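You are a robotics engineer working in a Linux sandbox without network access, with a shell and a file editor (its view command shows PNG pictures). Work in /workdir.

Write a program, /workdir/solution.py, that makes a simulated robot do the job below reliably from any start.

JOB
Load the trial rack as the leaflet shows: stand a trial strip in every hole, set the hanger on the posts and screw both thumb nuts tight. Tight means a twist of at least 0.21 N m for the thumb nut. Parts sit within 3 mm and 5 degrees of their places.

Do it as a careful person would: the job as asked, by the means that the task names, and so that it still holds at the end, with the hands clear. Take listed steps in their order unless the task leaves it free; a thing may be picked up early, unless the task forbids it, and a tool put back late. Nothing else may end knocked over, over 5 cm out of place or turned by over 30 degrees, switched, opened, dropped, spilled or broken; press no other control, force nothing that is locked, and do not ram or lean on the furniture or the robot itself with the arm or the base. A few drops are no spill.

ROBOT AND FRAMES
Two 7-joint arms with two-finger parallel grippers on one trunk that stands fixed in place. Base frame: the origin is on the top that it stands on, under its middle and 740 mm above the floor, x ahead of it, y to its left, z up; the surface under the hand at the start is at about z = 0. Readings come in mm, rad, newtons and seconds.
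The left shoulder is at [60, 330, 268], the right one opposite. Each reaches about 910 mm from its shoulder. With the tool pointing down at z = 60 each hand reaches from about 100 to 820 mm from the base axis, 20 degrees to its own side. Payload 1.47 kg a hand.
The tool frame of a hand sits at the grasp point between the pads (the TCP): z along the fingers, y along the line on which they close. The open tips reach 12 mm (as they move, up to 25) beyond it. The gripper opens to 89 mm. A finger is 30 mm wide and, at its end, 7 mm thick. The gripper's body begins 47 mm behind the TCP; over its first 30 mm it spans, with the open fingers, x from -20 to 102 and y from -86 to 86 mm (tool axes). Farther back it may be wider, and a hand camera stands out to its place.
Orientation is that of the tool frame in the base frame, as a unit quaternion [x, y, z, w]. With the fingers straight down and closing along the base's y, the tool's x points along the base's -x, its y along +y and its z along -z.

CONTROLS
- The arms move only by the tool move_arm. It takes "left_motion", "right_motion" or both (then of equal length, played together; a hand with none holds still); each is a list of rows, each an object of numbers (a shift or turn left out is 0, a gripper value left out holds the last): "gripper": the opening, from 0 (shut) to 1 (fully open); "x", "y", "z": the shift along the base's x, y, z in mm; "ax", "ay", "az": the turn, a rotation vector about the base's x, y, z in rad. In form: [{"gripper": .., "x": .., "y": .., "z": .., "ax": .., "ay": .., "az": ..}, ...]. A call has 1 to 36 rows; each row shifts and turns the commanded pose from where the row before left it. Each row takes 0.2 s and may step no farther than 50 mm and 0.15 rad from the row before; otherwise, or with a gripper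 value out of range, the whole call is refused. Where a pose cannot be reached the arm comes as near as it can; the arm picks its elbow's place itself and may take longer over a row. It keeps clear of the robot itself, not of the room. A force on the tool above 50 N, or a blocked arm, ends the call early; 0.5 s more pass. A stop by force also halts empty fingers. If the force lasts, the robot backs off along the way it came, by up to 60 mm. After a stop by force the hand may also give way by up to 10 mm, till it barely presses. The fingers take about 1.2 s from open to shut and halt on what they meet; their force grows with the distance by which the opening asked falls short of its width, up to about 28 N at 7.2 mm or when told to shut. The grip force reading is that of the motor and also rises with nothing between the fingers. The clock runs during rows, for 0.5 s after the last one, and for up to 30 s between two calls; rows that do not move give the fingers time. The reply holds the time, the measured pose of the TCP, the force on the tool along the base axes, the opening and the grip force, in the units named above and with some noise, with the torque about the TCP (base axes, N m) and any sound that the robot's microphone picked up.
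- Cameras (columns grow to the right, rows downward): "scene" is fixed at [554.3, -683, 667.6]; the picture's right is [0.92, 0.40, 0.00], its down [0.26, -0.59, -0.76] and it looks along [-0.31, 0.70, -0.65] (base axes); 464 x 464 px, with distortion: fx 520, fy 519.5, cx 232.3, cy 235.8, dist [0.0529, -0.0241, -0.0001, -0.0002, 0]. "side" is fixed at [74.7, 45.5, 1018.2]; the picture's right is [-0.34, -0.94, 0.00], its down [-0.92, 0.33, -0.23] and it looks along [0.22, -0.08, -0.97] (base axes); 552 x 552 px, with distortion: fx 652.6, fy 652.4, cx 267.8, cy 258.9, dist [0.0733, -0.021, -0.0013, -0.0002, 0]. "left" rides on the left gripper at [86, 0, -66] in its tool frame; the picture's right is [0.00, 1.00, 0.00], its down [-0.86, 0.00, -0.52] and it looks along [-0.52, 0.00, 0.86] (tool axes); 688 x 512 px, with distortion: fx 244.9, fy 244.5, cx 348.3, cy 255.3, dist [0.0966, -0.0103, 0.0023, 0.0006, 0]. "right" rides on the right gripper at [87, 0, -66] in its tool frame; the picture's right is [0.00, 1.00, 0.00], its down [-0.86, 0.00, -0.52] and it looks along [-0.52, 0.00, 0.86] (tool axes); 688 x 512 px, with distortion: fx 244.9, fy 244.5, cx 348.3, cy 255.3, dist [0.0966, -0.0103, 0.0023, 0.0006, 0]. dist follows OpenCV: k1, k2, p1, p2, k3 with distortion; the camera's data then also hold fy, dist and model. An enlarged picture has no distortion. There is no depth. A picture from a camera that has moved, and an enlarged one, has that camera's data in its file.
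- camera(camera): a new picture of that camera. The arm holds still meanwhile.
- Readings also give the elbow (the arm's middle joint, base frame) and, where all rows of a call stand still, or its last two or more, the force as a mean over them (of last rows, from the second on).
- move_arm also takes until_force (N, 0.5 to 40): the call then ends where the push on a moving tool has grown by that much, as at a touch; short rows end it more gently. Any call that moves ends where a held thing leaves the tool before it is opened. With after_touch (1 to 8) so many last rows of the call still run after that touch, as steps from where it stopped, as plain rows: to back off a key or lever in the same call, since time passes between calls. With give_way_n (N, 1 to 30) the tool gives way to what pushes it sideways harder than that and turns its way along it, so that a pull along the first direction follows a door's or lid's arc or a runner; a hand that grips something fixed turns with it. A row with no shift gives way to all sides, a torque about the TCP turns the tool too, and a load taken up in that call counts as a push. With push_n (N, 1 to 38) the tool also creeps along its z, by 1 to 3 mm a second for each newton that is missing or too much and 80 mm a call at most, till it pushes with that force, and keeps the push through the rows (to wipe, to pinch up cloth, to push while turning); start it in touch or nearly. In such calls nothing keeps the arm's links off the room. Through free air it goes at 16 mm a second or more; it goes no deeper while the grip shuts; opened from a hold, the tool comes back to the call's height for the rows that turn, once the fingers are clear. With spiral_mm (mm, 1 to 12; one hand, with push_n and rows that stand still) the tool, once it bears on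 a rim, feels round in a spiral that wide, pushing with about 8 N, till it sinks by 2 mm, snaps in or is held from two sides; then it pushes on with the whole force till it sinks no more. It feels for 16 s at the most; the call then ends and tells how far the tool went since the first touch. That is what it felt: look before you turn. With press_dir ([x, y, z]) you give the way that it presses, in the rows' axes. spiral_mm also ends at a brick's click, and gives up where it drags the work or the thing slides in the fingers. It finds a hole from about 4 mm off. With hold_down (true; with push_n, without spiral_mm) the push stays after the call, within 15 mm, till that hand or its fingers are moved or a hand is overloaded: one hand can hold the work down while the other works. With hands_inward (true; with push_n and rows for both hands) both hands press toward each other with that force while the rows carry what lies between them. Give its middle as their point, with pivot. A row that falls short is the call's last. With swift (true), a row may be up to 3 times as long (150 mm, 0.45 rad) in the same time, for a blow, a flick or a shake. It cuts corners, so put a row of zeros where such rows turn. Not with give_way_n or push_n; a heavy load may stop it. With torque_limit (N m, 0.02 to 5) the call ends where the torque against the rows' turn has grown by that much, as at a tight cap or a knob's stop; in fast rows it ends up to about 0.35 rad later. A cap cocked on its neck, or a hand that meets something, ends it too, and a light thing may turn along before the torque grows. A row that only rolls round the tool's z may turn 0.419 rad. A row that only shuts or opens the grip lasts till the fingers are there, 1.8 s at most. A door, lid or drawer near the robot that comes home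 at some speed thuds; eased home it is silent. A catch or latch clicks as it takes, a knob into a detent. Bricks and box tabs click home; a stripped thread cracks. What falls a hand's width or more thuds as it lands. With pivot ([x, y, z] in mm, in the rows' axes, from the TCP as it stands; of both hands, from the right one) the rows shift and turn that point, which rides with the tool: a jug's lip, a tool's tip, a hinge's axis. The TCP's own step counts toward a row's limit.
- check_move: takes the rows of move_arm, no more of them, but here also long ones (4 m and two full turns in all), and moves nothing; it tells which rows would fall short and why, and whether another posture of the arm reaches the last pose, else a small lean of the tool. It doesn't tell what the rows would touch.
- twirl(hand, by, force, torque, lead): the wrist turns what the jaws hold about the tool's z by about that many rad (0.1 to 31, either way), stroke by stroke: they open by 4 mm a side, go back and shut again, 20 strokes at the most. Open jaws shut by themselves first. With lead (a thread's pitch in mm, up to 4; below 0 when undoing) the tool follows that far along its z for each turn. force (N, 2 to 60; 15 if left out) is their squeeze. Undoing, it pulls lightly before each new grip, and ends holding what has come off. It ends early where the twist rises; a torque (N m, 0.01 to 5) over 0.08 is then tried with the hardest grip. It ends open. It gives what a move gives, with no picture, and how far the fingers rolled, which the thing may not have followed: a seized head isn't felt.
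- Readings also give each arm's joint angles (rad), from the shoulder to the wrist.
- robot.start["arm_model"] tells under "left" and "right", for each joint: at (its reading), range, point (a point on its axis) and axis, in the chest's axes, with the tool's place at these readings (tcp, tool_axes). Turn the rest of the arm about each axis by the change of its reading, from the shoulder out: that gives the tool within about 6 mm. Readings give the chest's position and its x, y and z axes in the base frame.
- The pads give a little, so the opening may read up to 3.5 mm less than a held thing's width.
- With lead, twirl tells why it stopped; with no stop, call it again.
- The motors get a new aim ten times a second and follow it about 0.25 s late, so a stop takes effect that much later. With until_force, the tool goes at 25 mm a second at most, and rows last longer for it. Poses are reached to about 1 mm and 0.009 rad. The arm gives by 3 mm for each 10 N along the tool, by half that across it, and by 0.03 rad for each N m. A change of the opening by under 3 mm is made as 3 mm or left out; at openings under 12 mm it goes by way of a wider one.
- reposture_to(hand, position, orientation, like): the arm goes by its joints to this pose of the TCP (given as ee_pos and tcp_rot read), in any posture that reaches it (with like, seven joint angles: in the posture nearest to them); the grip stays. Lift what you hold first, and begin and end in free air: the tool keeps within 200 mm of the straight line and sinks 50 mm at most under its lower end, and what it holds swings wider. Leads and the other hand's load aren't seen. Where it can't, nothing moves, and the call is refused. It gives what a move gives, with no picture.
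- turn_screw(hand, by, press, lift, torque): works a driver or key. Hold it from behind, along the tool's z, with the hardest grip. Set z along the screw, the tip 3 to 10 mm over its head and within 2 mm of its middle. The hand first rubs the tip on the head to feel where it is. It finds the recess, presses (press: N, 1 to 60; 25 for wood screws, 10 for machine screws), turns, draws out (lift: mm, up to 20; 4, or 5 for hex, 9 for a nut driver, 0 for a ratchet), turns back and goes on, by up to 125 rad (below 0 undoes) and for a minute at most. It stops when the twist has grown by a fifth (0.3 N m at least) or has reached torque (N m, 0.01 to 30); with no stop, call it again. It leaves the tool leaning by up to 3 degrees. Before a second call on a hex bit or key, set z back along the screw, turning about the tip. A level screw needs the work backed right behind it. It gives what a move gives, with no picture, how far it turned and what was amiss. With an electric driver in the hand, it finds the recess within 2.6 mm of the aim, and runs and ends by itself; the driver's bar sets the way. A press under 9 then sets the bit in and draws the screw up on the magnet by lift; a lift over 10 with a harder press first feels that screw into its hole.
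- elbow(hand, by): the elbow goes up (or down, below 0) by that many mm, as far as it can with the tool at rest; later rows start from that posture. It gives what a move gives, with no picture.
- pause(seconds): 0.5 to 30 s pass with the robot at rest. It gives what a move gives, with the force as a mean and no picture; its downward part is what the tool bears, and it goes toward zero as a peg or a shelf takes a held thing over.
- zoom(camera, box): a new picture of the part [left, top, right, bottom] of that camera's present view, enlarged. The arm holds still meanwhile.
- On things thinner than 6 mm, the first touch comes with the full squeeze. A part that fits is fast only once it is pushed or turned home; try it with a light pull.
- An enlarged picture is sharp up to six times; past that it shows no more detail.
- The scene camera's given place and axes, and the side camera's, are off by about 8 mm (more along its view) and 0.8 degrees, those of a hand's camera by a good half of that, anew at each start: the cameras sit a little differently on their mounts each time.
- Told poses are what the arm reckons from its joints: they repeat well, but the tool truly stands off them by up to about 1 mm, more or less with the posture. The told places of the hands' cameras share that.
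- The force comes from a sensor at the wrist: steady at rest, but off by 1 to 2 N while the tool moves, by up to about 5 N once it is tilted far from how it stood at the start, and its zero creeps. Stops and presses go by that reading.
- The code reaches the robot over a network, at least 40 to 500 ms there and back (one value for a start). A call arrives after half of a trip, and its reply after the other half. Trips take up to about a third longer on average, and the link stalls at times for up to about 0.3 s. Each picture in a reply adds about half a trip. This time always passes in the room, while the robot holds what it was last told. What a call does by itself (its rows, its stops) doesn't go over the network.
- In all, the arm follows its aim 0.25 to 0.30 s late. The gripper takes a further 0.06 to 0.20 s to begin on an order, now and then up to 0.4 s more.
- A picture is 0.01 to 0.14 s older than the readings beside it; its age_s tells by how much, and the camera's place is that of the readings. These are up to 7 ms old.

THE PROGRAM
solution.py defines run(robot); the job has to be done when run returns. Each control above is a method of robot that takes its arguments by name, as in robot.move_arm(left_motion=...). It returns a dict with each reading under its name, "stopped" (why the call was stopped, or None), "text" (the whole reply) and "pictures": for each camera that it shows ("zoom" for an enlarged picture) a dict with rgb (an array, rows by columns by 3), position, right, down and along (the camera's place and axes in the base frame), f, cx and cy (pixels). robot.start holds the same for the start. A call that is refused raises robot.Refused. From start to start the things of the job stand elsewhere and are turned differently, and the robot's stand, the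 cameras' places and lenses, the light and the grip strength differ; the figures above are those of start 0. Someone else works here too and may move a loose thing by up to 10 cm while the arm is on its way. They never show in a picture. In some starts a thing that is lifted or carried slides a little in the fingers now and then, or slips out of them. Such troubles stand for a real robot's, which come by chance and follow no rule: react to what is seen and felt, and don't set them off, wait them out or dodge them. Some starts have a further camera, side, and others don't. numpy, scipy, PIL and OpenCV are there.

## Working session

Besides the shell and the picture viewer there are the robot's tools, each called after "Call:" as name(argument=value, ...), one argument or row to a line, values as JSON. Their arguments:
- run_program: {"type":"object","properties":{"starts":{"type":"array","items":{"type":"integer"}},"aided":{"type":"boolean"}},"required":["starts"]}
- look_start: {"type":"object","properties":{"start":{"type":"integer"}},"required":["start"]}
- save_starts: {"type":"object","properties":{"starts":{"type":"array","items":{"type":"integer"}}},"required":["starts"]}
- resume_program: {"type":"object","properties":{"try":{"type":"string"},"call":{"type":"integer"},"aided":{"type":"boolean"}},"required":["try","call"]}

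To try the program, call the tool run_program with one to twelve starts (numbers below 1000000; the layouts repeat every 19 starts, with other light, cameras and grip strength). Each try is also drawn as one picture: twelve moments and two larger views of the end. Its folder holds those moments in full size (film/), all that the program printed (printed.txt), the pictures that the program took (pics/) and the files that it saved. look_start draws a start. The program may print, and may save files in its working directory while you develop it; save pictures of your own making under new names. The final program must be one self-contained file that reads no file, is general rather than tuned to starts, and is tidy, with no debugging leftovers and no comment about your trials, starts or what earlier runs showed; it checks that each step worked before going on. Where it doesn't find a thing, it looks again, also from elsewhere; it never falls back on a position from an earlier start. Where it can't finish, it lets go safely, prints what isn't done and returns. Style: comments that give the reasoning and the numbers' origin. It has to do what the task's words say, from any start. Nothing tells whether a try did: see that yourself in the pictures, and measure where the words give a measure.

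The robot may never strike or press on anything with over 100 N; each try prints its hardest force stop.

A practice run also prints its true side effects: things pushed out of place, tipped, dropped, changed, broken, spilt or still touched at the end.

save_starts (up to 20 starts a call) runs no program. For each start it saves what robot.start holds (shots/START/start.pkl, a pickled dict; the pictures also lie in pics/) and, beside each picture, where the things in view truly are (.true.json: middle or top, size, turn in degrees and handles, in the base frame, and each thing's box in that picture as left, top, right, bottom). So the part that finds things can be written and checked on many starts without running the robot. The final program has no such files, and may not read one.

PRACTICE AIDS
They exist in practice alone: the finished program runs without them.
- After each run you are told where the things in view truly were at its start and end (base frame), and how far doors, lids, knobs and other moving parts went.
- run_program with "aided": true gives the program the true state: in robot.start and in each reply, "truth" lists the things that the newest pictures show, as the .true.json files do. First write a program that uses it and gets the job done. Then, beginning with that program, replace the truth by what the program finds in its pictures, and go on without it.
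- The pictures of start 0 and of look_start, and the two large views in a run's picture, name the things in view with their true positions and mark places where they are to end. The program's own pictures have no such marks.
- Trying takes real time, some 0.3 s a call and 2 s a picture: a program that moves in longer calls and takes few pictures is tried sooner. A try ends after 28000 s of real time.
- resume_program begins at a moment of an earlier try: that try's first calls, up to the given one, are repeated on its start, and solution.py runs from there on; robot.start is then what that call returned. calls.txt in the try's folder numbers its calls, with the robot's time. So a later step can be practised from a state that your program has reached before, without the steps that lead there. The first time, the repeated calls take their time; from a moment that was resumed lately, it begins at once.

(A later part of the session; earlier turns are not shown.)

View /workdir/v/scene0.png

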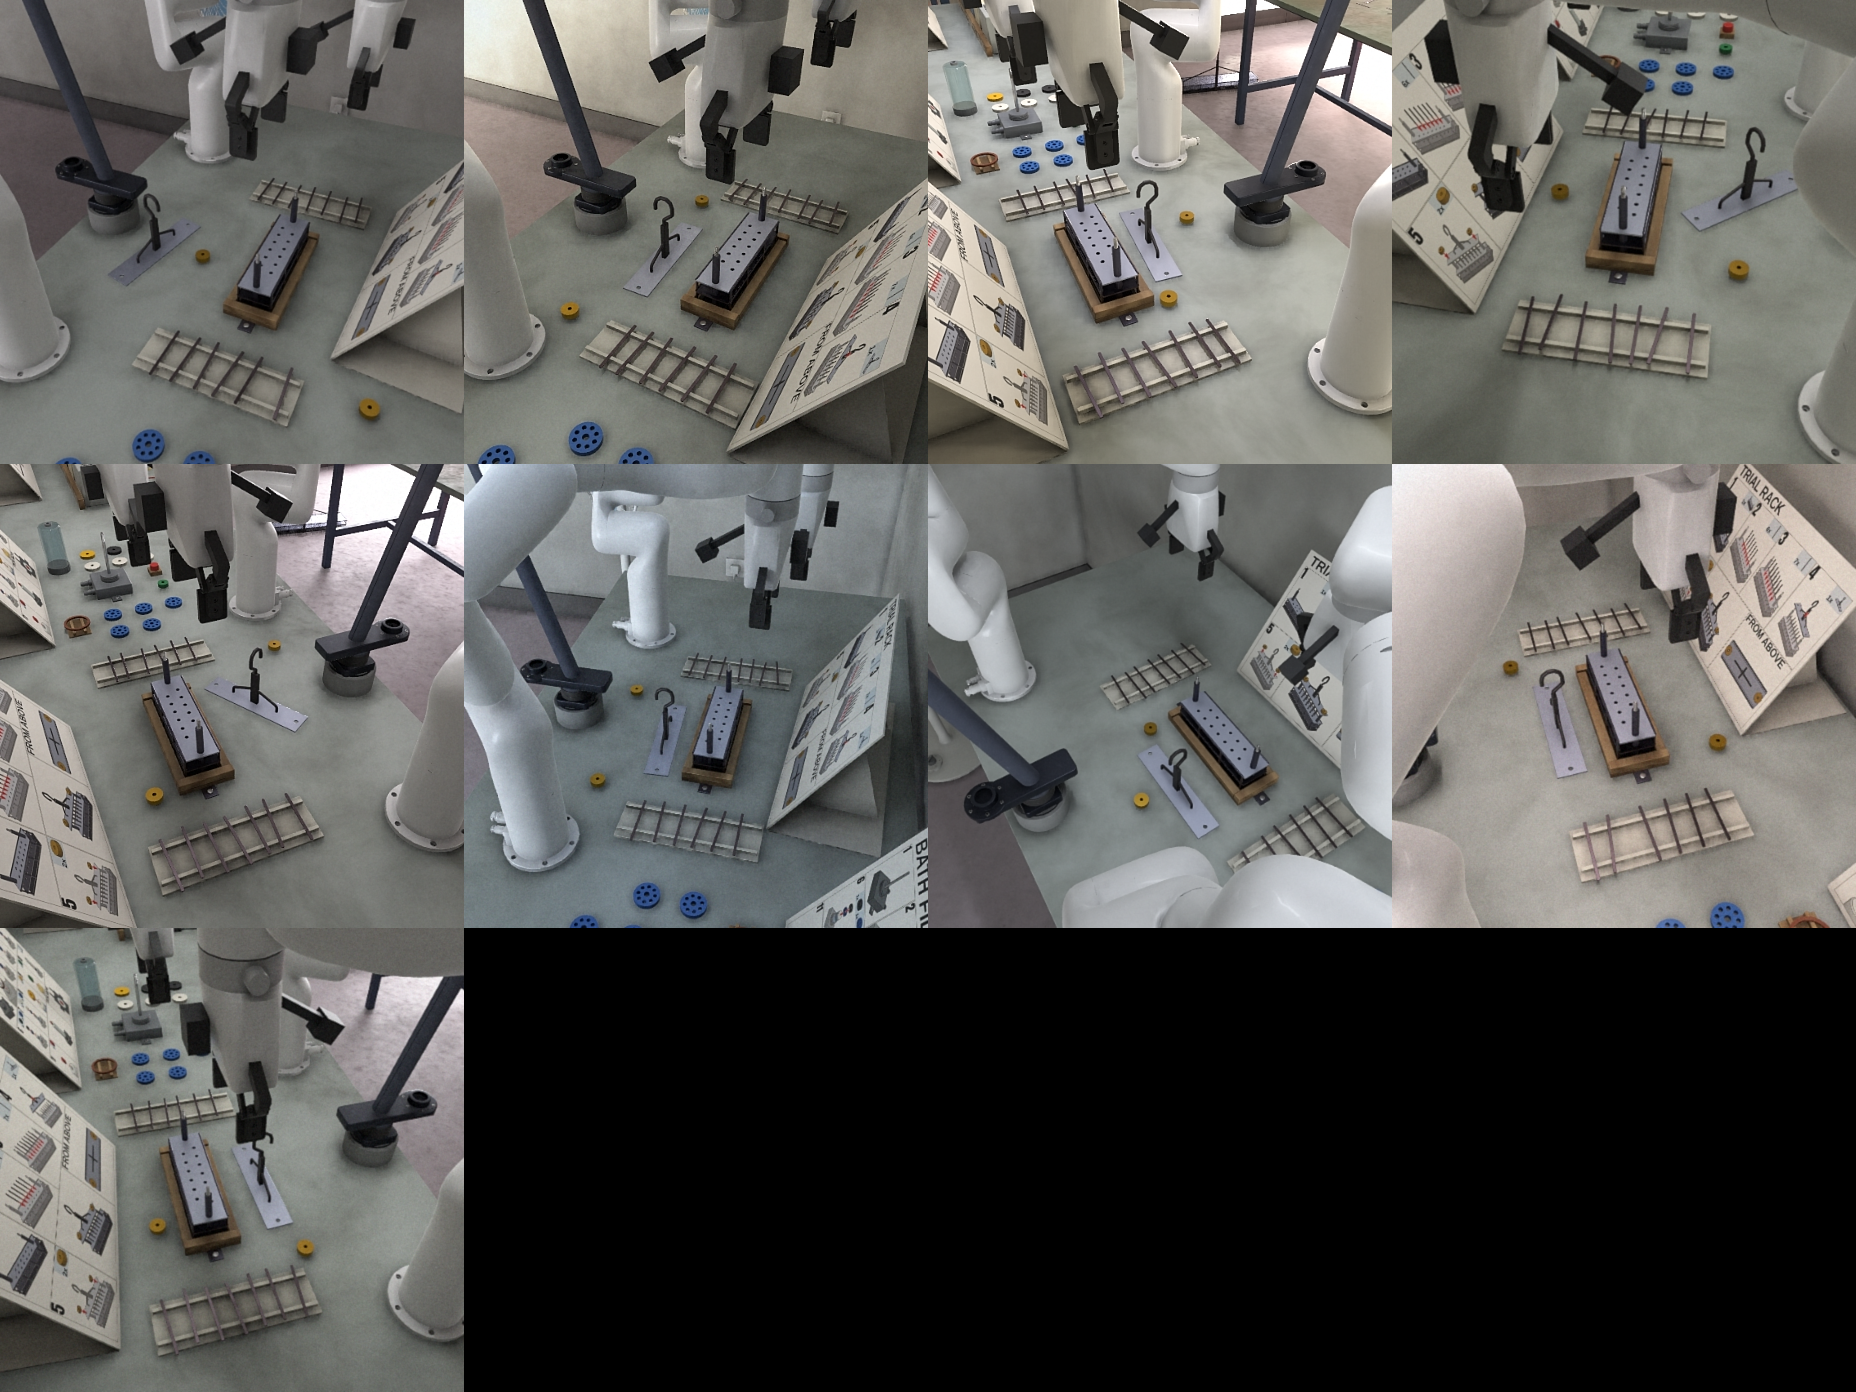

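View /workdir/v/side1.png

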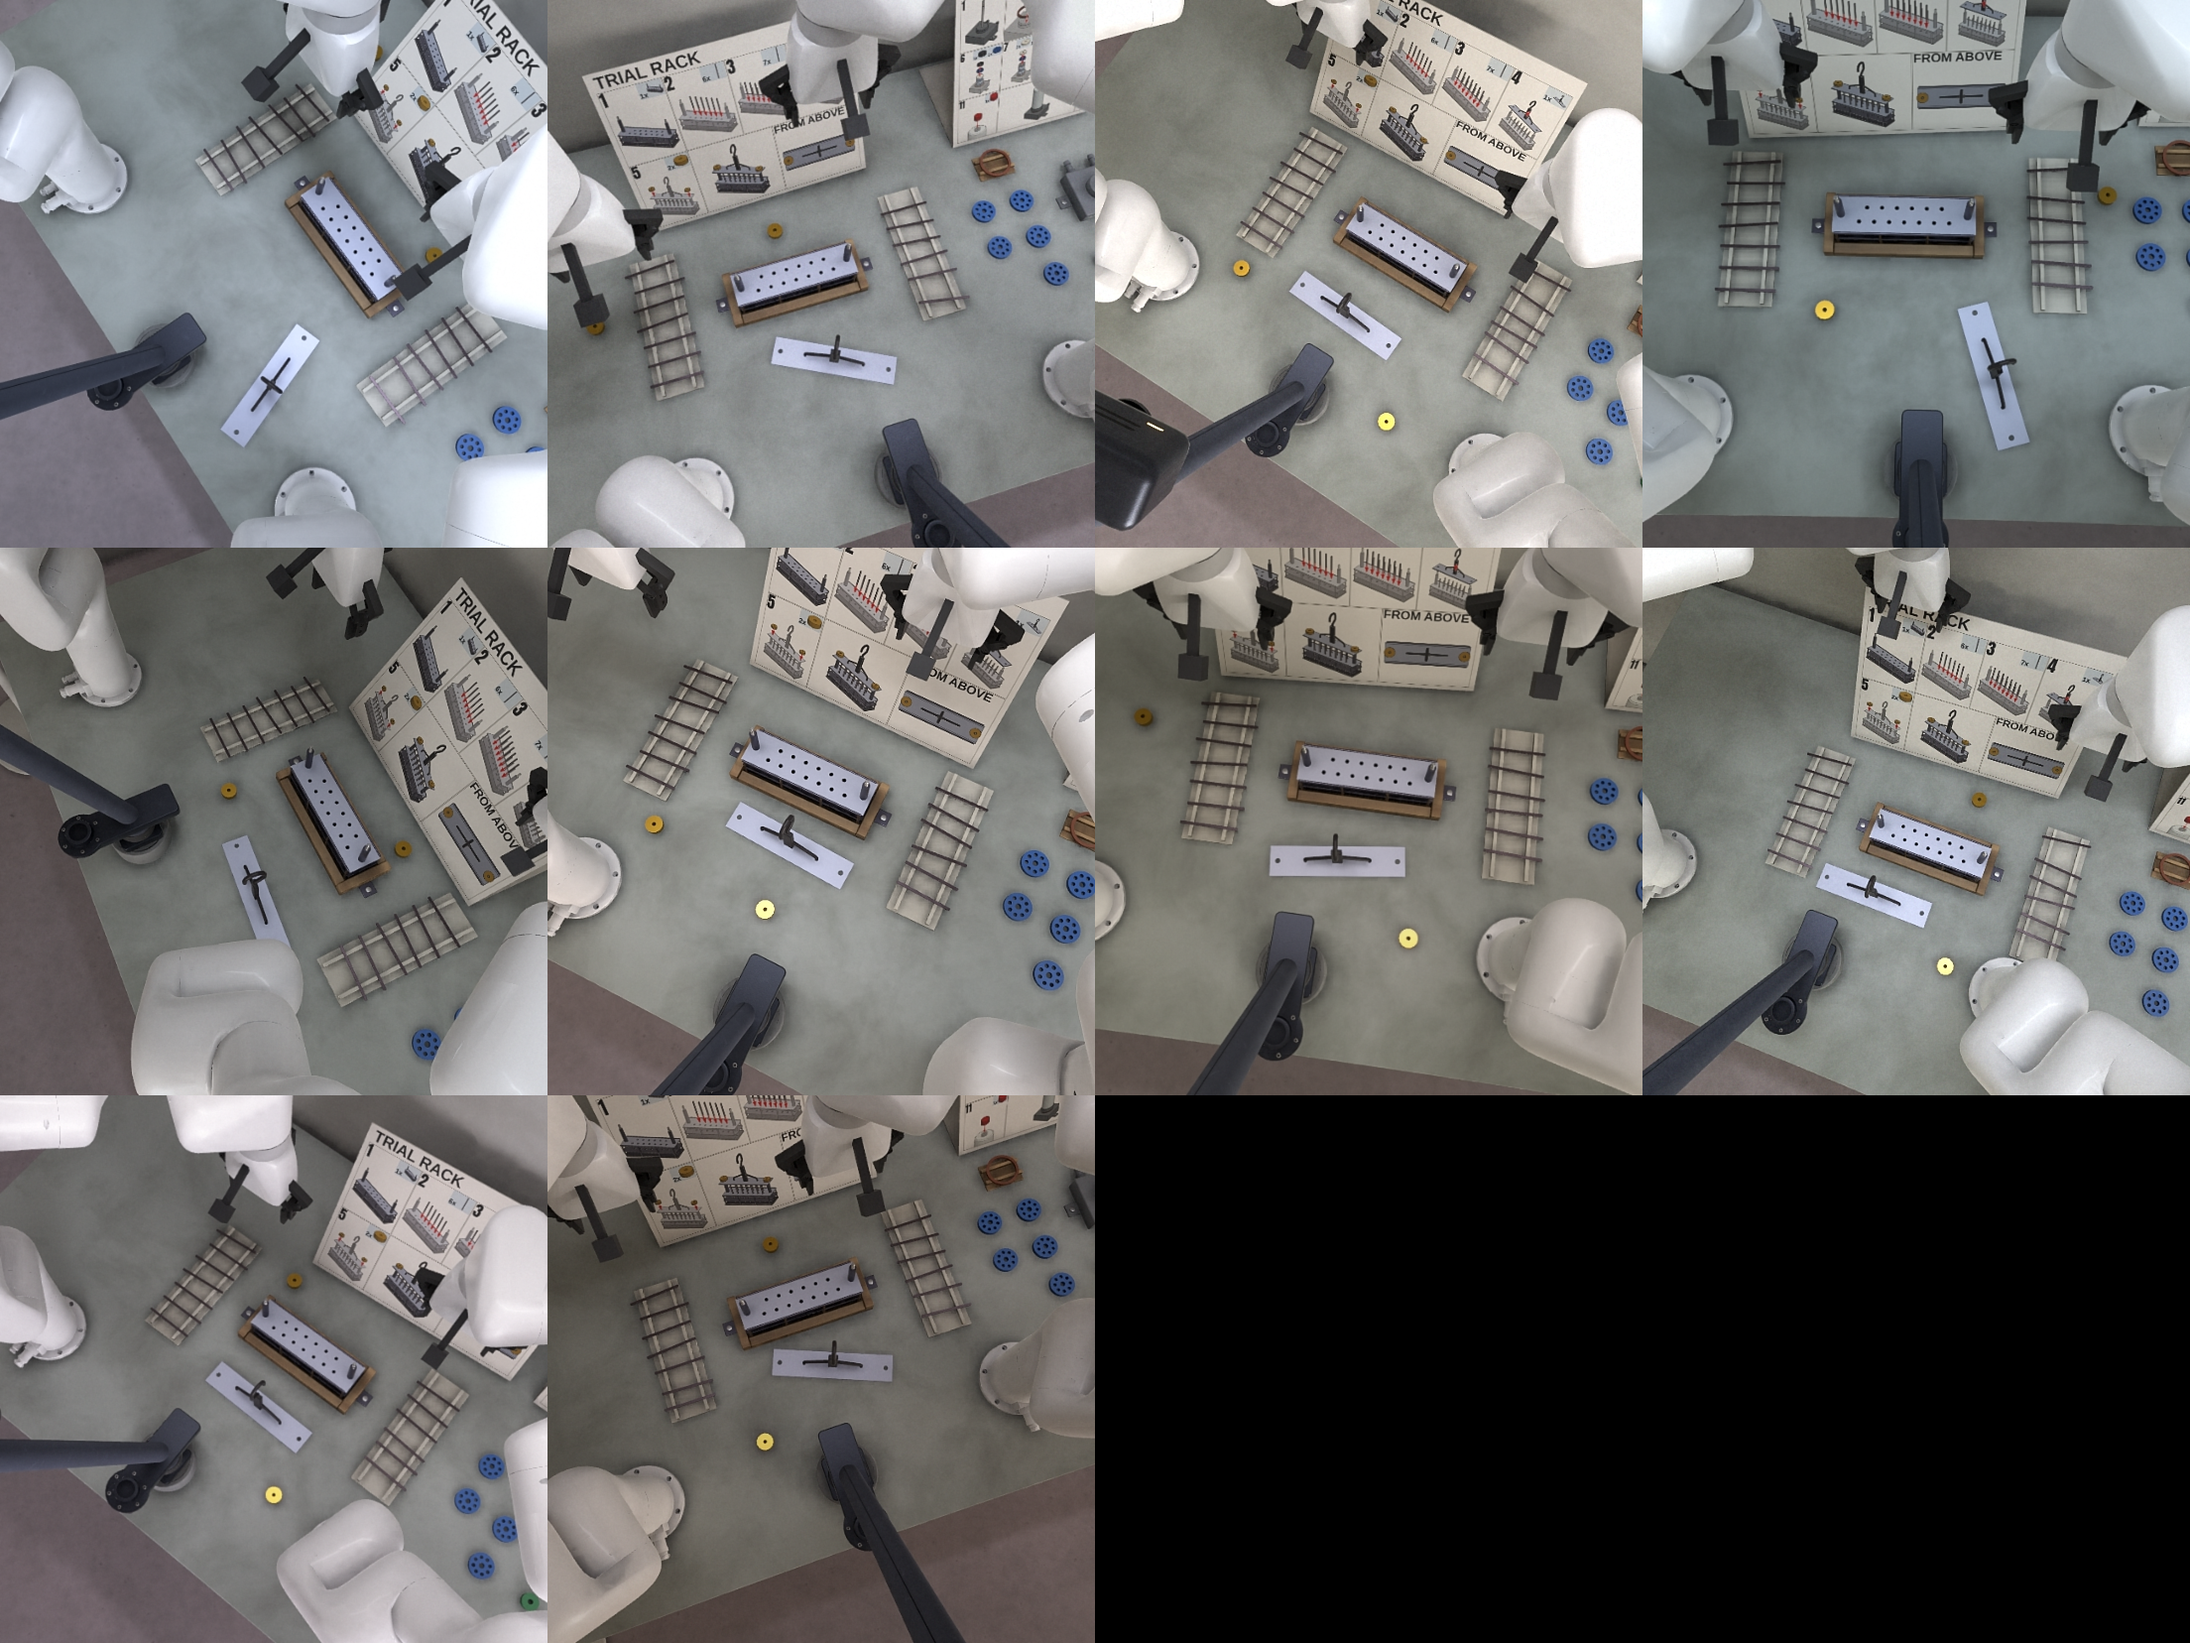

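```bash
cd /workdir && python3 -c "
import json,glob,pickle
for s in range(19):
    th={}
    for f in glob.glob(f'shots/{s}/pics/*.true.json'):
        for t in json.load(open(f))['things']:
            th[(t['name'],tuple(t['centre']))]=t
    d=pickle.load(open(f'shots/{s}/start.pkl','rb'))
    print(s,d['left_ee_pos'],d['right_ee_pos'],d['chest position'],list(d['pictures']))
    st=sorted([t for t in th.values() if t['name']=='trial strip'],key=lambda t:(t['centre'][1]>0,t['centre'][0]))
    print('   ',len(st),set(tuple(t['size']) for t in st),' '.join('%d,%d,%d'%(t['centre'][0],t['centre'][1],t['yaw']) for t in st), set(t['centre'][2] for t in st))
    print('   ',[(t['name'],t['centre'],t['size'],t['yaw']) for t in th.values() if t['name']!='trial strip'])
"
```

```text
0 [424.8, 183.5, 286.9] [361.2, -150.2, 364.5] [0.0, 0.1, 268.0] ['scene', 'right', 'left', 'side']
    13 {(90.0, 5.0, 2.0)} 264,-260,-90 299,-258,-93 333,-255,-89 368,-255,-97 401,-253,-95 454,-253,-87 250,213,-92 282,211,-90 316,212,-89 350,218,-85 384,217,-87 423,209,-86 452,220,-85 {14.0}
    [('rack hanger', [124.0, -46.0, 66.0], [210.0, 48.0, 132.0], 77.0), ('thumb nut', [217.0, -35.0, 7.0], [28.0, 28.0, 14.0], 67.0), ('thumb nut', [572.0, -225.0, 7.0], [28.0, 28.0, 14.0], -130.0)]
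1 [363.0, 147.4, 352.2] [353.8, -167.5, 325.1] [-0.2, -0.2, 268.0] ['scene', 'right', 'left', 'side']
    13 {(90.0, 5.0, 2.0)} 220,-259,-90 249,-258,-93 283,-255,-89 317,-253,-95 351,-253,-95 385,-253,-90 198,214,-91 232,211,-90 266,212,-89 300,218,-85 342,217,-86 368,211,-89 402,220,-85 {14.0}
    [('rack hanger', [169.0, -38.0, 66.0], [210.0, 48.0, 132.0], -88.0), ('thumb nut', [148.0, 144.0, 7.0], [28.0, 28.0, 14.0], 66.0), ('thumb nut', [109.0, -233.0, 7.0], [28.0, 28.0, 14.0], 107.0)]
2 [355.8, 163.0, 344.6] [370.5, -127.7, 324.3] [-0.2, -0.1, 268.0] ['scene', 'right', 'left', 'side']
    13 {(90.0, 5.0, 2.0)} 205,-261,-98 246,-254,-97 283,-255,-89 312,-254,-92 352,-254,-91 385,-253,-90 201,216,-88 228,211,-88 263,214,-91 300,217,-83 334,217,-87 368,211,-89 402,220,-85 {14.0}
    [('rack hanger', [204.0, -51.0, 66.0], [210.0, 48.0, 132.0], 86.0), ('thumb nut', [234.0, 103.0, 7.0], [28.0, 28.0, 14.0], -36.0), ('thumb nut', [112.0, -82.0, 7.0], [28.0, 28.0, 14.0], -27.0)]
3 [416.7, 309.4, 297.7] [447.3, -118.9, 282.2] [-0.0, 0.0, 268.2] ['scene', 'right', 'left', 'side']
    13 {(90.0, 5.0, 2.0)} 265,-208,-93 299,-208,-93 333,-205,-89 362,-204,-99 401,-203,-95 435,-203,-90 248,264,-91 289,259,-98 316,262,-89 344,265,-84 384,267,-87 423,260,-94 452,270,-85 {14.0}
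    [('rack hanger', [188.0, -34.0, 66.0], [210.0, 48.0, 132.0], -140.0), ('thumb nut', [474.0, 5.0, 7.0], [28.0, 28.0, 14.0], 77.0), ('thumb nut', [194.0, 128.0, 7.0], [28.0, 28.0, 14.0], 123.0)]
4 [356.2, 162.3, 373.0] [373.3, -118.0, 308.7] [-0.1, 0.1, 268.0] ['scene', 'right', 'left', 'side']
    13 {(90.0, 5.0, 2.0)} 265,-208,-93 299,-208,-93 333,-205,-89 367,-203,-95 410,-204,-92 435,-203,-90 248,264,-91 290,260,-95 316,262,-89 350,268,-85 384,267,-87 418,261,-89 452,270,-85 {14.0}
    [('rack hanger', [201.0, -9.0, 66.0], [210.0, 48.0, 132.0], -57.0), ('thumb nut', [442.0, 142.0, 7.0], [28.0, 28.0, 14.0], 10.0), ('thumb nut', [90.0, -157.0, 7.0], [28.0, 28.0, 14.0], -172.0)]
5 [418.9, 198.1, 302.9] [383.0, -82.8, 363.5] [-0.1, -0.0, 268.0] ['scene', 'right', 'left', 'side']
    13 {(90.0, 5.0, 2.0)} 210,-261,-89 247,-255,-86 283,-255,-89 317,-253,-95 351,-253,-95 385,-253,-90 198,214,-91 232,211,-90 266,212,-89 307,214,-86 334,217,-87 360,211,-91 392,220,-81 {14.0}
    [('rack hanger', [199.0, -34.0, 66.0], [210.0, 48.0, 132.0], -86.0), ('thumb nut', [107.0, -183.0, 7.0], [28.0, 28.0, 14.0], -178.0), ('thumb nut', [96.0, 95.0, 7.0], [28.0, 28.0, 14.0], -130.0)]
6 [430.7, 170.7, 279.4] [411.6, -211.8, 302.9] [0.0, -0.1, 268.1] ['scene', 'right', 'left', 'side']
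    13 {(90.0, 5.0, 2.0)} 251,-312,-95 299,-308,-93 333,-305,-89 367,-303,-95 401,-303,-95 435,-303,-90 256,165,-94 291,157,-89 316,162,-89 355,164,-88 384,166,-87 418,161,-89 452,170,-85 {14.0}
    [('rack hanger', [230.0, -100.0, 66.0], [210.0, 48.0, 132.0], -89.0), ('thumb nut', [259.0, 41.0, 7.0], [28.0, 28.0, 14.0], 20.0), ('thumb nut', [159.0, -91.0, 7.0], [28.0, 28.0, 14.0], 71.0)]
7 [466.5, 281.0, 290.5] [368.2, -133.3, 349.4] [0.0, -0.1, 268.0] ['scene', 'right', 'left', 'side']
    13 {(90.0, 5.0, 2.0)} 248,-209,-91 277,-205,-98 333,-205,-89 367,-203,-95 401,-203,-95 435,-203,-90 248,264,-91 282,261,-90 308,265,-88 350,268,-85 384,267,-87 418,261,-89 452,270,-85 {14.0}
    [('rack hanger', [251.0, 37.0, 66.0], [210.0, 48.0, 132.0], -89.0), ('thumb nut', [196.0, 195.0, 7.0], [28.0, 28.0, 14.0], -29.0), ('thumb nut', [489.0, -77.0, 7.0], [28.0, 28.0, 14.0], -12.0)]
8 [334.9, 202.4, 353.0] [375.2, -112.0, 349.9] [-0.1, 0.1, 268.0] ['scene', 'right', 'left', 'side']
    13 {(90.0, 5.0, 2.0)} 265,-208,-93 301,-203,-93 339,-205,-93 367,-203,-95 401,-203,-95 435,-203,-90 249,265,-95 286,261,-90 316,262,-89 350,268,-85 384,267,-87 418,261,-89 452,270,-85 {14.0}
    [('rack hanger', [235.0, 29.0, 66.0], [210.0, 48.0, 132.0], -88.0), ('thumb nut', [209.0, 193.0, 7.0], [28.0, 28.0, 14.0], -107.0), ('thumb nut', [437.0, 85.0, 7.0], [28.0, 28.0, 14.0], 7.0)]
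9 [371.0, 125.8, 355.8] [370.4, -128.0, 367.3] [0.1, 0.0, 268.0] ['scene', 'right', 'left', 'side']
    13 {(90.0, 5.0, 2.0)} 252,-261,-90 299,-258,-93 333,-255,-89 367,-253,-95 401,-253,-95 435,-253,-90 248,214,-91 278,210,-96 317,216,-92 350,218,-85 392,216,-83 418,211,-89 452,220,-85 {14.0}
    [('rack hanger', [113.0, -135.0, 66.0], [210.0, 48.0, 132.0], -162.0), ('thumb nut', [599.0, 234.0, 7.0], [28.0, 28.0, 14.0], 142.0), ('thumb nut', [460.0, -119.0, 7.0], [28.0, 28.0, 14.0], 26.0)]
10 [343.4, 310.1, 346.2] [462.9, -6.2, 361.8] [0.0, -0.0, 268.0] ['scene', 'right', 'left', 'side']
    13 {(90.0, 5.0, 2.0)} 249,-160,-100 299,-158,-93 333,-155,-89 367,-153,-95 401,-153,-95 435,-153,-90 248,314,-91 282,311,-90 316,312,-89 350,318,-85 384,317,-87 417,309,-88 452,320,-85 {14.0}
    [('rack hanger', [205.0, 54.0, 66.0], [210.0, 48.0, 132.0], 64.0), ('thumb nut', [377.0, 428.0, 7.0], [28.0, 28.0, 14.0], 70.0), ('thumb nut', [462.0, 87.0, 7.0], [28.0, 28.0, 14.0], -5.0)]
11 [469.1, 220.9, 279.0] [343.7, -188.2, 366.2] [-0.2, -0.2, 267.8] ['scene', 'right', 'left', 'side']
    13 {(90.0, 5.0, 2.0)} 215,-258,-93 256,-255,-94 283,-255,-89 311,-255,-92 351,-253,-95 400,-256,-87 198,214,-91 232,211,-90 266,212,-89 300,218,-85 334,217,-87 368,211,-89 402,220,-85 {14.0}
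    [('rack hanger', [158.0, 11.0, 66.0], [210.0, 48.0, 132.0], -93.0), ('thumb nut', [129.0, 209.0, 7.0], [28.0, 28.0, 14.0], 160.0), ('thumb nut', [40.0, -147.0, 7.0], [28.0, 28.0, 14.0], 57.0)]
12 [413.3, 207.5, 308.2] [365.1, -140.8, 328.2] [-0.0, 0.0, 267.9] ['scene', 'right', 'left', 'side']
    13 {(90.0, 5.0, 2.0)} 265,-208,-93 299,-208,-93 333,-205,-89 367,-203,-95 401,-203,-95 451,-204,-86 248,264,-91 282,261,-90 316,262,-89 350,268,-85 384,267,-87 418,261,-89 452,270,-85 {14.0}
    [('rack hanger', [134.0, -104.0, 66.0], [210.0, 48.0, 132.0], 16.0), ('thumb nut', [221.0, 145.0, 7.0], [28.0, 28.0, 14.0], 170.0), ('thumb nut', [411.0, -284.0, 7.0], [28.0, 28.0, 14.0], -107.0)]
13 [384.5, 72.5, 312.8] [461.4, -346.6, 265.7] [-0.2, 0.3, 267.9] ['scene', 'right', 'left', 'side']
    13 {(90.0, 5.0, 2.0)} 215,-358,-93 249,-358,-93 287,-353,-89 317,-353,-95 351,-353,-95 385,-353,-90 198,114,-91 232,111,-90 266,112,-89 300,118,-85 335,117,-89 368,111,-89 402,120,-85 {14.0}
    [('rack hanger', [131.0, -179.0, 66.0], [210.0, 48.0, 132.0], -95.0), ('thumb nut', [169.0, 10.0, 7.0], [28.0, 28.0, 14.0], 76.0), ('thumb nut', [392.0, -218.0, 7.0], [28.0, 28.0, 14.0], -73.0)]
14 [379.0, 340.4, 328.2] [507.4, -27.6, 286.0] [-0.1, 0.1, 267.8] ['scene', 'right', 'left', 'side']
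    13 {(90.0, 5.0, 2.0)} 265,-158,-93 299,-158,-93 333,-156,-85 371,-153,-96 401,-153,-95 435,-153,-90 248,314,-91 283,308,-87 316,312,-89 350,318,-85 392,314,-83 418,311,-89 452,320,-85 {14.0}
    [('rack hanger', [249.0, 63.0, 66.0], [210.0, 48.0, 132.0], -93.0), ('thumb nut', [183.0, 269.0, 7.0], [28.0, 28.0, 14.0], -177.0), ('thumb nut', [140.0, 49.0, 7.0], [28.0, 28.0, 14.0], 104.0)]
15 [374.8, 114.1, 311.4] [393.6, -243.2, 329.1] [0.2, 0.0, 268.0] ['scene', 'right', 'left', 'side']
    13 {(90.0, 5.0, 2.0)} 215,-308,-93 249,-308,-93 283,-305,-89 311,-307,-93 351,-303,-95 385,-303,-90 198,164,-91 231,159,-89 266,162,-89 300,168,-85 336,166,-91 368,161,-89 402,170,-85 {14.0}
    [('rack hanger', [171.0, -41.0, 66.0], [210.0, 48.0, 132.0], 97.0), ('thumb nut', [363.0, 303.0, 7.0], [28.0, 28.0, 14.0], -29.0), ('thumb nut', [69.0, -163.0, 7.0], [28.0, 28.0, 14.0], -72.0)]
16 [541.5, 22.8, 275.5] [418.6, -303.8, 276.5] [0.0, 0.0, 268.1] ['scene', 'right', 'left', 'side']
    13 {(90.0, 5.0, 2.0)} 170,-359,-92 199,-358,-93 238,-355,-84 267,-353,-95 301,-353,-95 355,-353,-83 147,113,-91 182,111,-90 216,112,-89 250,118,-85 284,117,-87 318,111,-89 352,120,-85 {14.0}
    [('rack hanger', [140.0, -55.0, 66.0], [210.0, 48.0, 132.0], -90.0), ('thumb nut', [69.0, -217.0, 7.0], [28.0, 28.0, 14.0], 76.0), ('thumb nut', [377.0, -177.0, 7.0], [28.0, 28.0, 14.0], -99.0)]
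17 [381.3, 88.1, 299.6] [379.2, -265.8, 321.3] [0.1, -0.0, 268.0] ['scene', 'right', 'left', 'side']
    13 {(90.0, 5.0, 2.0)} 215,-308,-93 249,-308,-93 276,-306,-95 317,-303,-95 351,-303,-95 385,-303,-90 198,164,-91 232,161,-90 266,162,-89 300,168,-85 334,167,-87 368,161,-89 402,170,-85 {14.0}
    [('rack hanger', [176.0, -61.0, 66.0], [210.0, 48.0, 132.0], 89.0), ('thumb nut', [407.0, 34.0, 7.0], [28.0, 28.0, 14.0], -97.0), ('thumb nut', [68.0, -180.0, 7.0], [28.0, 28.0, 14.0], -90.0)]
18 [422.2, 189.9, 292.6] [375.2, -112.0, 299.6] [0.1, 0.0, 268.1] ['scene', 'right', 'left', 'side']
    13 {(90.0, 5.0, 2.0)} 210,-259,-95 249,-258,-93 283,-255,-89 317,-253,-95 351,-253,-95 385,-253,-90 198,214,-91 225,210,-93 266,212,-89 300,218,-85 334,217,-87 368,211,-89 402,220,-85 {14.0}
    [('rack hanger', [183.0, -39.0, 66.0], [210.0, 48.0, 132.0], 68.0), ('thumb nut', [428.0, -4.0, 7.0], [28.0, 28.0, 14.0], -7.0), ('thumb nut', [94.0, 112.0, 7.0], [28.0, 28.0, 14.0], -152.0)]
```

```bash
cd /workdir && cat > solution.py <<'EOF'
import numpy as np, pickle
from scipy.spatial.transform import Rotation as Rot
def run(robot):
    print([m for m in dir(robot) if not m.startswith('_')])
    print(robot.start.get('truth'))
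    def z(cam,box):
        r=robot.zoom(camera=cam,box=box)
        print({k:(v if k!='rgb' else v.shape) for k,v in r['pictures']['zoom'].items()})
        return r
    r=robot.move_arm(left_motion=[{'y':40,'z':10}]*5,right_motion=[{'y':-40,'z':10}]*5)
    print(r['text']); print(r.keys(), r['pictures'].keys())
    r=z('side',[0,0,160,160]); print(r['text'])
    z('side',[140,0,310,170])
    z('side',[160,140,340,320])
    z('side',[230,280,390,440])
    z('scene',[200,190,340,330])
    z('scene',[100,180,220,300])
    z('scene',[130,300,310,440])
    z('scene',[340,380,400,440])
EOF
```

```text
(no output)
```

Call:
run_program(
  starts=[0],
  aided=true,
)

```text
start 0: the program ran to its end; ended at 7 s after 9 calls; force stops 0; side effects: none; picture: runs/002_start0/film.png
truly, at the start (base frame, mm): trial strip middle [250.0, 213.0, 14.0], turned -92.0 degrees; trial strip middle [282.0, 211.0, 14.0], turned -90.0 degrees; trial strip middle [316.0, 212.0, 14.0], turned -89.0 degrees; trial strip middle [350.0, 218.0, 14.0], turned -85.0 degrees; trial strip middle [384.0, 217.0, 14.0], turned -87.0 degrees; trial strip middle [423.0, 209.0, 14.0], turned -86.0 degrees; trial strip middle [452.0, 220.0, 14.0], turned -85.0 degrees; trial strip middle [264.0, -260.0, 14.0], turned -90.0 degrees; trial strip middle [299.0, -258.0, 14.0], turned -93.0 degrees; trial strip middle [333.0, -255.0, 14.0], turned -89.0 degrees; trial strip middle [368.0, -255.0, 14.0], turned -97.0 degrees; trial strip middle [401.0, -253.0, 14.0], turned -95.0 degrees; trial strip middle [454.0, -253.0, 14.0], turned -87.0 degrees; rack hanger middle [124.0, -46.0, 66.0], turned 77.0 degrees; thumb nut middle [217.0, -35.0, 7.0], turned 67.0 degrees; thumb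 nut middle [572.0, -225.0, 7.0], turned -130.0 degrees
truly, at the end (base frame, mm): trial strip middle [250.0, 213.0, 14.0], turned -92.0 degrees; trial strip middle [282.0, 211.0, 14.0], turned -90.0 degrees; trial strip middle [316.0, 212.0, 14.0], turned -89.0 degrees; trial strip middle [350.0, 218.0, 14.0], turned -85.0 degrees; trial strip middle [384.0, 217.0, 14.0], turned -87.0 degrees; trial strip middle [423.0, 209.0, 14.0], turned -86.0 degrees; trial strip middle [452.0, 220.0, 14.0], turned -85.0 degrees; trial strip middle [264.0, -260.0, 14.0], turned -90.0 degrees; trial strip middle [299.0, -258.0, 14.0], turned -93.0 degrees; trial strip middle [333.0, -255.0, 14.0], turned -89.0 degrees; trial strip middle [368.0, -255.0, 14.0], turned -97.0 degrees; trial strip middle [401.0, -253.0, 14.0], turned -95.0 degrees; trial strip middle [454.0, -253.0, 14.0], turned -87.0 degrees; rack hanger middle [124.0, -46.0, 66.0], turned 77.0 degrees; thumb nut middle [217.0, -35.0, 7.0], turned 67.0 degrees; thumb nut middle [572.0, -225.0, 7.0], turned -130.0 degrees
'left_wrist_torque', 'left_opening', 'left_grip_force', 'left_joint angles', 'left_elbow', 'right_ee_pos', 'right_tcp_rot', 'right_ft_force', 'right_wrist_torque', 'right_opening', 'right_grip_force', 'right_joint angles', 'right_elbow', "left joints allow a turn about the tool's z of", "right joints allow a turn about the tool's z of", 'chest position', 'chest axes', 'truth', 'pictures']) dict_keys([])
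{'position': array([  74.7,   45.5, 1018.2]), 'right': array([-0.3386, -0.9409,  0.    ]), 'down': array([-0.9159,  0.3296, -0.2291]), 'along': array([ 0.2156, -0.0776, -0.9734]), 'f': 2280.9, 'cx': 923.4, 'cy': 892.6, 'age_s': 0.044, 'rgb': (552, 552, 3)}
3.50 times; it has an f, cx and cy of its own
{'position': array([  74.7,   45.5, 1018.2]), 'right': array([-0.3386, -0.9409,  0.    ]), 'down': array([-0.9159,  0.3296, -0.2291]), 'along': array([ 0.2156, -0.0776, -0.9734]), 'f': 2127.3, 'cx': 414.5, 'cy': 837.0, 'age_s': 0.048, 'rgb': (552, 552, 3)}
{'position': array([  74.7,   45.5, 1018.2]), 'right': array([-0.3386, -0.9409,  0.    ]), 'down': array([-0.9159,  0.3296, -0.2291]), 'along': array([ 0.2156, -0.0776, -0.9734]), 'f': 2005.3, 'cx': 330.3, 'cy': 364.2, 'age_s': 0.051, 'rgb': (552, 552, 3)}
{'position': array([  74.7,   45.5, 1018.2]), 'right': array([-0.3386, -0.9409,  0.    ]), 'down': array([-0.9159,  0.3296, -0.2291]), 'along': array([ 0.2156, -0.0776, -0.9734]), 'f': 2256.7, 'cx': 130.4, 'cy': -72.4, 'age_s': 0.042, 'rgb': (552, 552, 3)}
{'position': array([ 554.3, -683. ,  667.6]), 'right': array([0.9152, 0.403 , 0.    ]), 'down': array([ 0.2599, -0.5904, -0.7641]), 'along': array([-0.3079,  0.6993, -0.645 ]), 'f': 1724.5, 'cx': 107.2, 'cy': 151.8, 'age_s': 0.046, 'rgb': (464, 464, 3)}
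{'position': array([ 554.3, -683. ,  667.6]), 'right': array([0.9152, 0.403 , 0.    ]), 'down': array([ 0.2599, -0.5904, -0.7641]), 'along': array([-0.3079,  0.6993, -0.645 ]), 'f': 2010.2, 'cx': 510.5, 'cy': 215.7, 'age_s': 0.023, 'rgb': (464, 464, 3)}
{'position': array([ 554.3, -683. ,  667.6]), 'right': array([0.9152, 0.403 , 0.    ]), 'down': array([ 0.2599, -0.5904, -0.7641]), 'along': array([-0.3079,  0.6993, -0.645 ]), 'f': 1343.5, 'cx': 263.5, 'cy': -113.0, 'age_s': 0.04, 'rgb': (464, 464, 3)}
{'position': array([ 554.3, -683. ,  667.6]), 'right': array([0.9152, 0.403 , 0.    ]), 'down': array([ 0.2599, -0.5904, -0.7641]), 'along': array([-0.3079,  0.6993, -0.645 ]), 'f': 4050.7, 'cx': -831.6, 'cy': -1114.7, 'age_s': 0.048, 'rgb': (464, 464, 3)}
```

```bash
cd /workdir && ls runs/* runs/002_start0/pics; cut -c1-600 runs/002_start0/printed.txt | head -30; cat runs/002_start0/calls.txt; cat > mont.py <<'EOF'
import sys,glob
from PIL import Image, ImageDraw
out=sys.argv[1]; cols=int(sys.argv[2]); w=int(sys.argv[3]); fs=sys.argv[4:]
ims=[Image.open(f).convert('RGB') for f in fs]
ims=[i.resize((w,int(i.height*w/i.width)),Image.LANCZOS) for i in ims]
h=max(i.height for i in ims)
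W=Image.new('RGB',(w*cols,h*((len(ims)+cols-1)//cols)))
for k,i in enumerate(ims):
    ImageDraw.Draw(i).text((3,3),fs[k].split('/')[-1],fill=(255,255,0))
    W.paste(i,((k%cols)*w,(k//cols)*h))
W.save(out)
EOF
python3 mont.py v/m.png 4 480 runs/002_start0/pics/*zoom*.png
```

```text
runs/002_start0:
calls.txt
film
film.png
pics
printed.txt
solution.py

runs/002_start0/pics:
000_left.json
000_left.png
000_right.json
000_right.png
000_scene.json
000_scene.png
000_side.json
000_side.png
002_zoom.json
002_zoom.png
003_zoom.json
003_zoom.png
004_zoom.json
004_zoom.png
005_zoom.json
005_zoom.png
006_zoom.json
006_zoom.png
007_zoom.json
007_zoom.png
009_zoom.json
009_zoom.png
010_zoom.json
010_zoom.png
['Refused', 'start']
[{'name': 'trial strip', 'centre': [250.0, 213.0, 14.0], 'size': [90.0, 5.0, 2.0], 'yaw': -92.0, 'tilt': 0, 'foot_top_z': [13.0, 15.0]}, {'name': 'trial strip', 'centre': [282.0, 211.0, 14.0], 'size': [90.0, 5.0, 2.0], 'yaw': -90.0, 'tilt': 0, 'foot_top_z': [13.0, 15.0]}, {'name': 'trial strip', 'centre': [316.0, 212.0, 14.0], 'size': [90.0, 5.0, 2.0], 'yaw': -89.0, 'tilt': 0, 'foot_top_z': [13.0, 15.0]}, {'name': 'trial strip', 'centre': [350.0, 218.0, 14.0], 'size': [90.0, 5.0, 2.0], 'yaw': -85.0, 'tilt': 0, 'foot_top_z': [13.0, 15.0]}, {'name': 'trial strip', 'centre': [384.0, 217.0, 14.0],
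clock: 1.9
left_ee_pos: [424.6, 384.2, 336.6]
left_tcp_rot: [0.0, 1.0, -0.001, 0.001]
left_ft_force: [-0.1, -0.1, 0.1]
left_wrist_torque: [0.01, -0.01, -0.01]
left_opening: 88.8
left_grip_force: 0.0
left_joint angles: [0.555, -0.456, -0.553, 2.093, -0.234, 1.445, -3.063]
left_elbow: [-0.8, 400.0, 551.1]
right_ee_pos: [360.9, -350.1, 414.6]
right_tcp_rot: [-0.001, 1.0, 0.0, -0.001]
right_ft_force: [-0.2, 0.1, -0.1]
right_wrist_torque: [0.0, -0.04, -0.01]
right_opening: 88.8
right_grip_force: 0.0
right_joint angles: [0.853, -0.696, -0.539, 1.981, -0.342, 1.773, -2.789]
right_elbow: [-19.9, -463.1, 521.9]
left joints allow a turn about the tool's z of: [0.0, -6.283]
right joints allow a turn about the tool's z of: [6.283, -1.396]
chest position: [0.0, 0.1, 268.0]
chest axes: [[1.0, 0.0, 0.0], [0.0, 1.0, 0.0], [0.0, 0.0, 1.0]]
dict_keys(['stopped', 'text', 'clock', 'left_ee_pos', 'left_tcp_rot', 'left_ft_force', 'left_wrist_torque', 'left_opening', 'left_grip_force', 'left_joint angles', 'left_elbow', 'right_ee_pos', 'right_tcp_rot', 'right_ft_force', 'right_wrist_torque', 'right_opening', 'right_grip_force', 'right_joint angles', 'right_elbow', "left joints allow a turn about the tool's z of", "right joints allow a turn about the tool's z of", 'chest position', 'chest axes', 'truth', 'pictures']) dict_keys([])
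{'position': array([  74.7,   45.5, 1018.2]), 'right': array([-0.3386, -0.9409,  0.    ]), 'down': array([-0.9159,  0.3296, -0.2291]), 'along': array([ 0.2156, -0.0776, -0.9734]), 'f': 2280.9, 'cx': 923.4, 'cy': 892.6, 'age_s': 0.044, 'rgb': (552, 552, 3)}
3.50 times; it has an f, cx and cy of its own
{'position': array([  74.7,   45.5, 1018.2]), 'right': array([-0.3386, -0.9409,  0.    ]), 'down': array([-0.9159,  0.3296, -0.2291]), 'along': array([ 0.2156, -0.0776, -0.9734]), 'f': 2127.3, 'cx': 414.5, 'cy': 837.0, 'age_s': 0.048, 'rgb': (552, 552, 3)}
{'position': array([  74.7,   45.5, 1018.2]), 'right': array([-0.3386, -0.9409,  0.    ]), 'down': array([-0.9159,  0.3296, -0.2291]), 'along': array([ 0.2156, -0.0776, -0.9734]), 'f': 2005.3, 'cx': 330.3, 'cy': 364.2, 'age_s': 0.051, 'rgb': (552, 552, 3)}
{'position': array([  74.7,   45.5, 1018.2]), 'right': array([-0.3386, -0.9409,  0.    ]), 'down': array([-0.9159,  0.3296, -0.2291]), 'along': array([ 0.2156, -0.0776, -0.9734]), 'f': 2256.7, 'cx': 130.4, 'cy': -72.4, 'age_s': 0.042, 'rgb': (552, 552, 3)}
{'position': array([ 554.3, -683. ,  667.6]), 'right': array([0.9152, 0.403 , 0.    ]), 'down': array([ 0.2599, -0.5904, -0.7641]), 'along': array([-0.3079,  0.6993, -0.645 ]), 'f': 1724.5, 'cx': 107.2, 'cy': 151.8, 'age_s': 0.046, 'rgb': (464, 464, 3)}
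1 1.9 s move_arm
2 2.3 s zoom
3 2.9 s zoom
4 3.5 s zoom
5 4.0 s zoom
6 4.6 s zoom
7 5.2 s zoom
8 5.7 s zoom
9 6.3 s zoom
```

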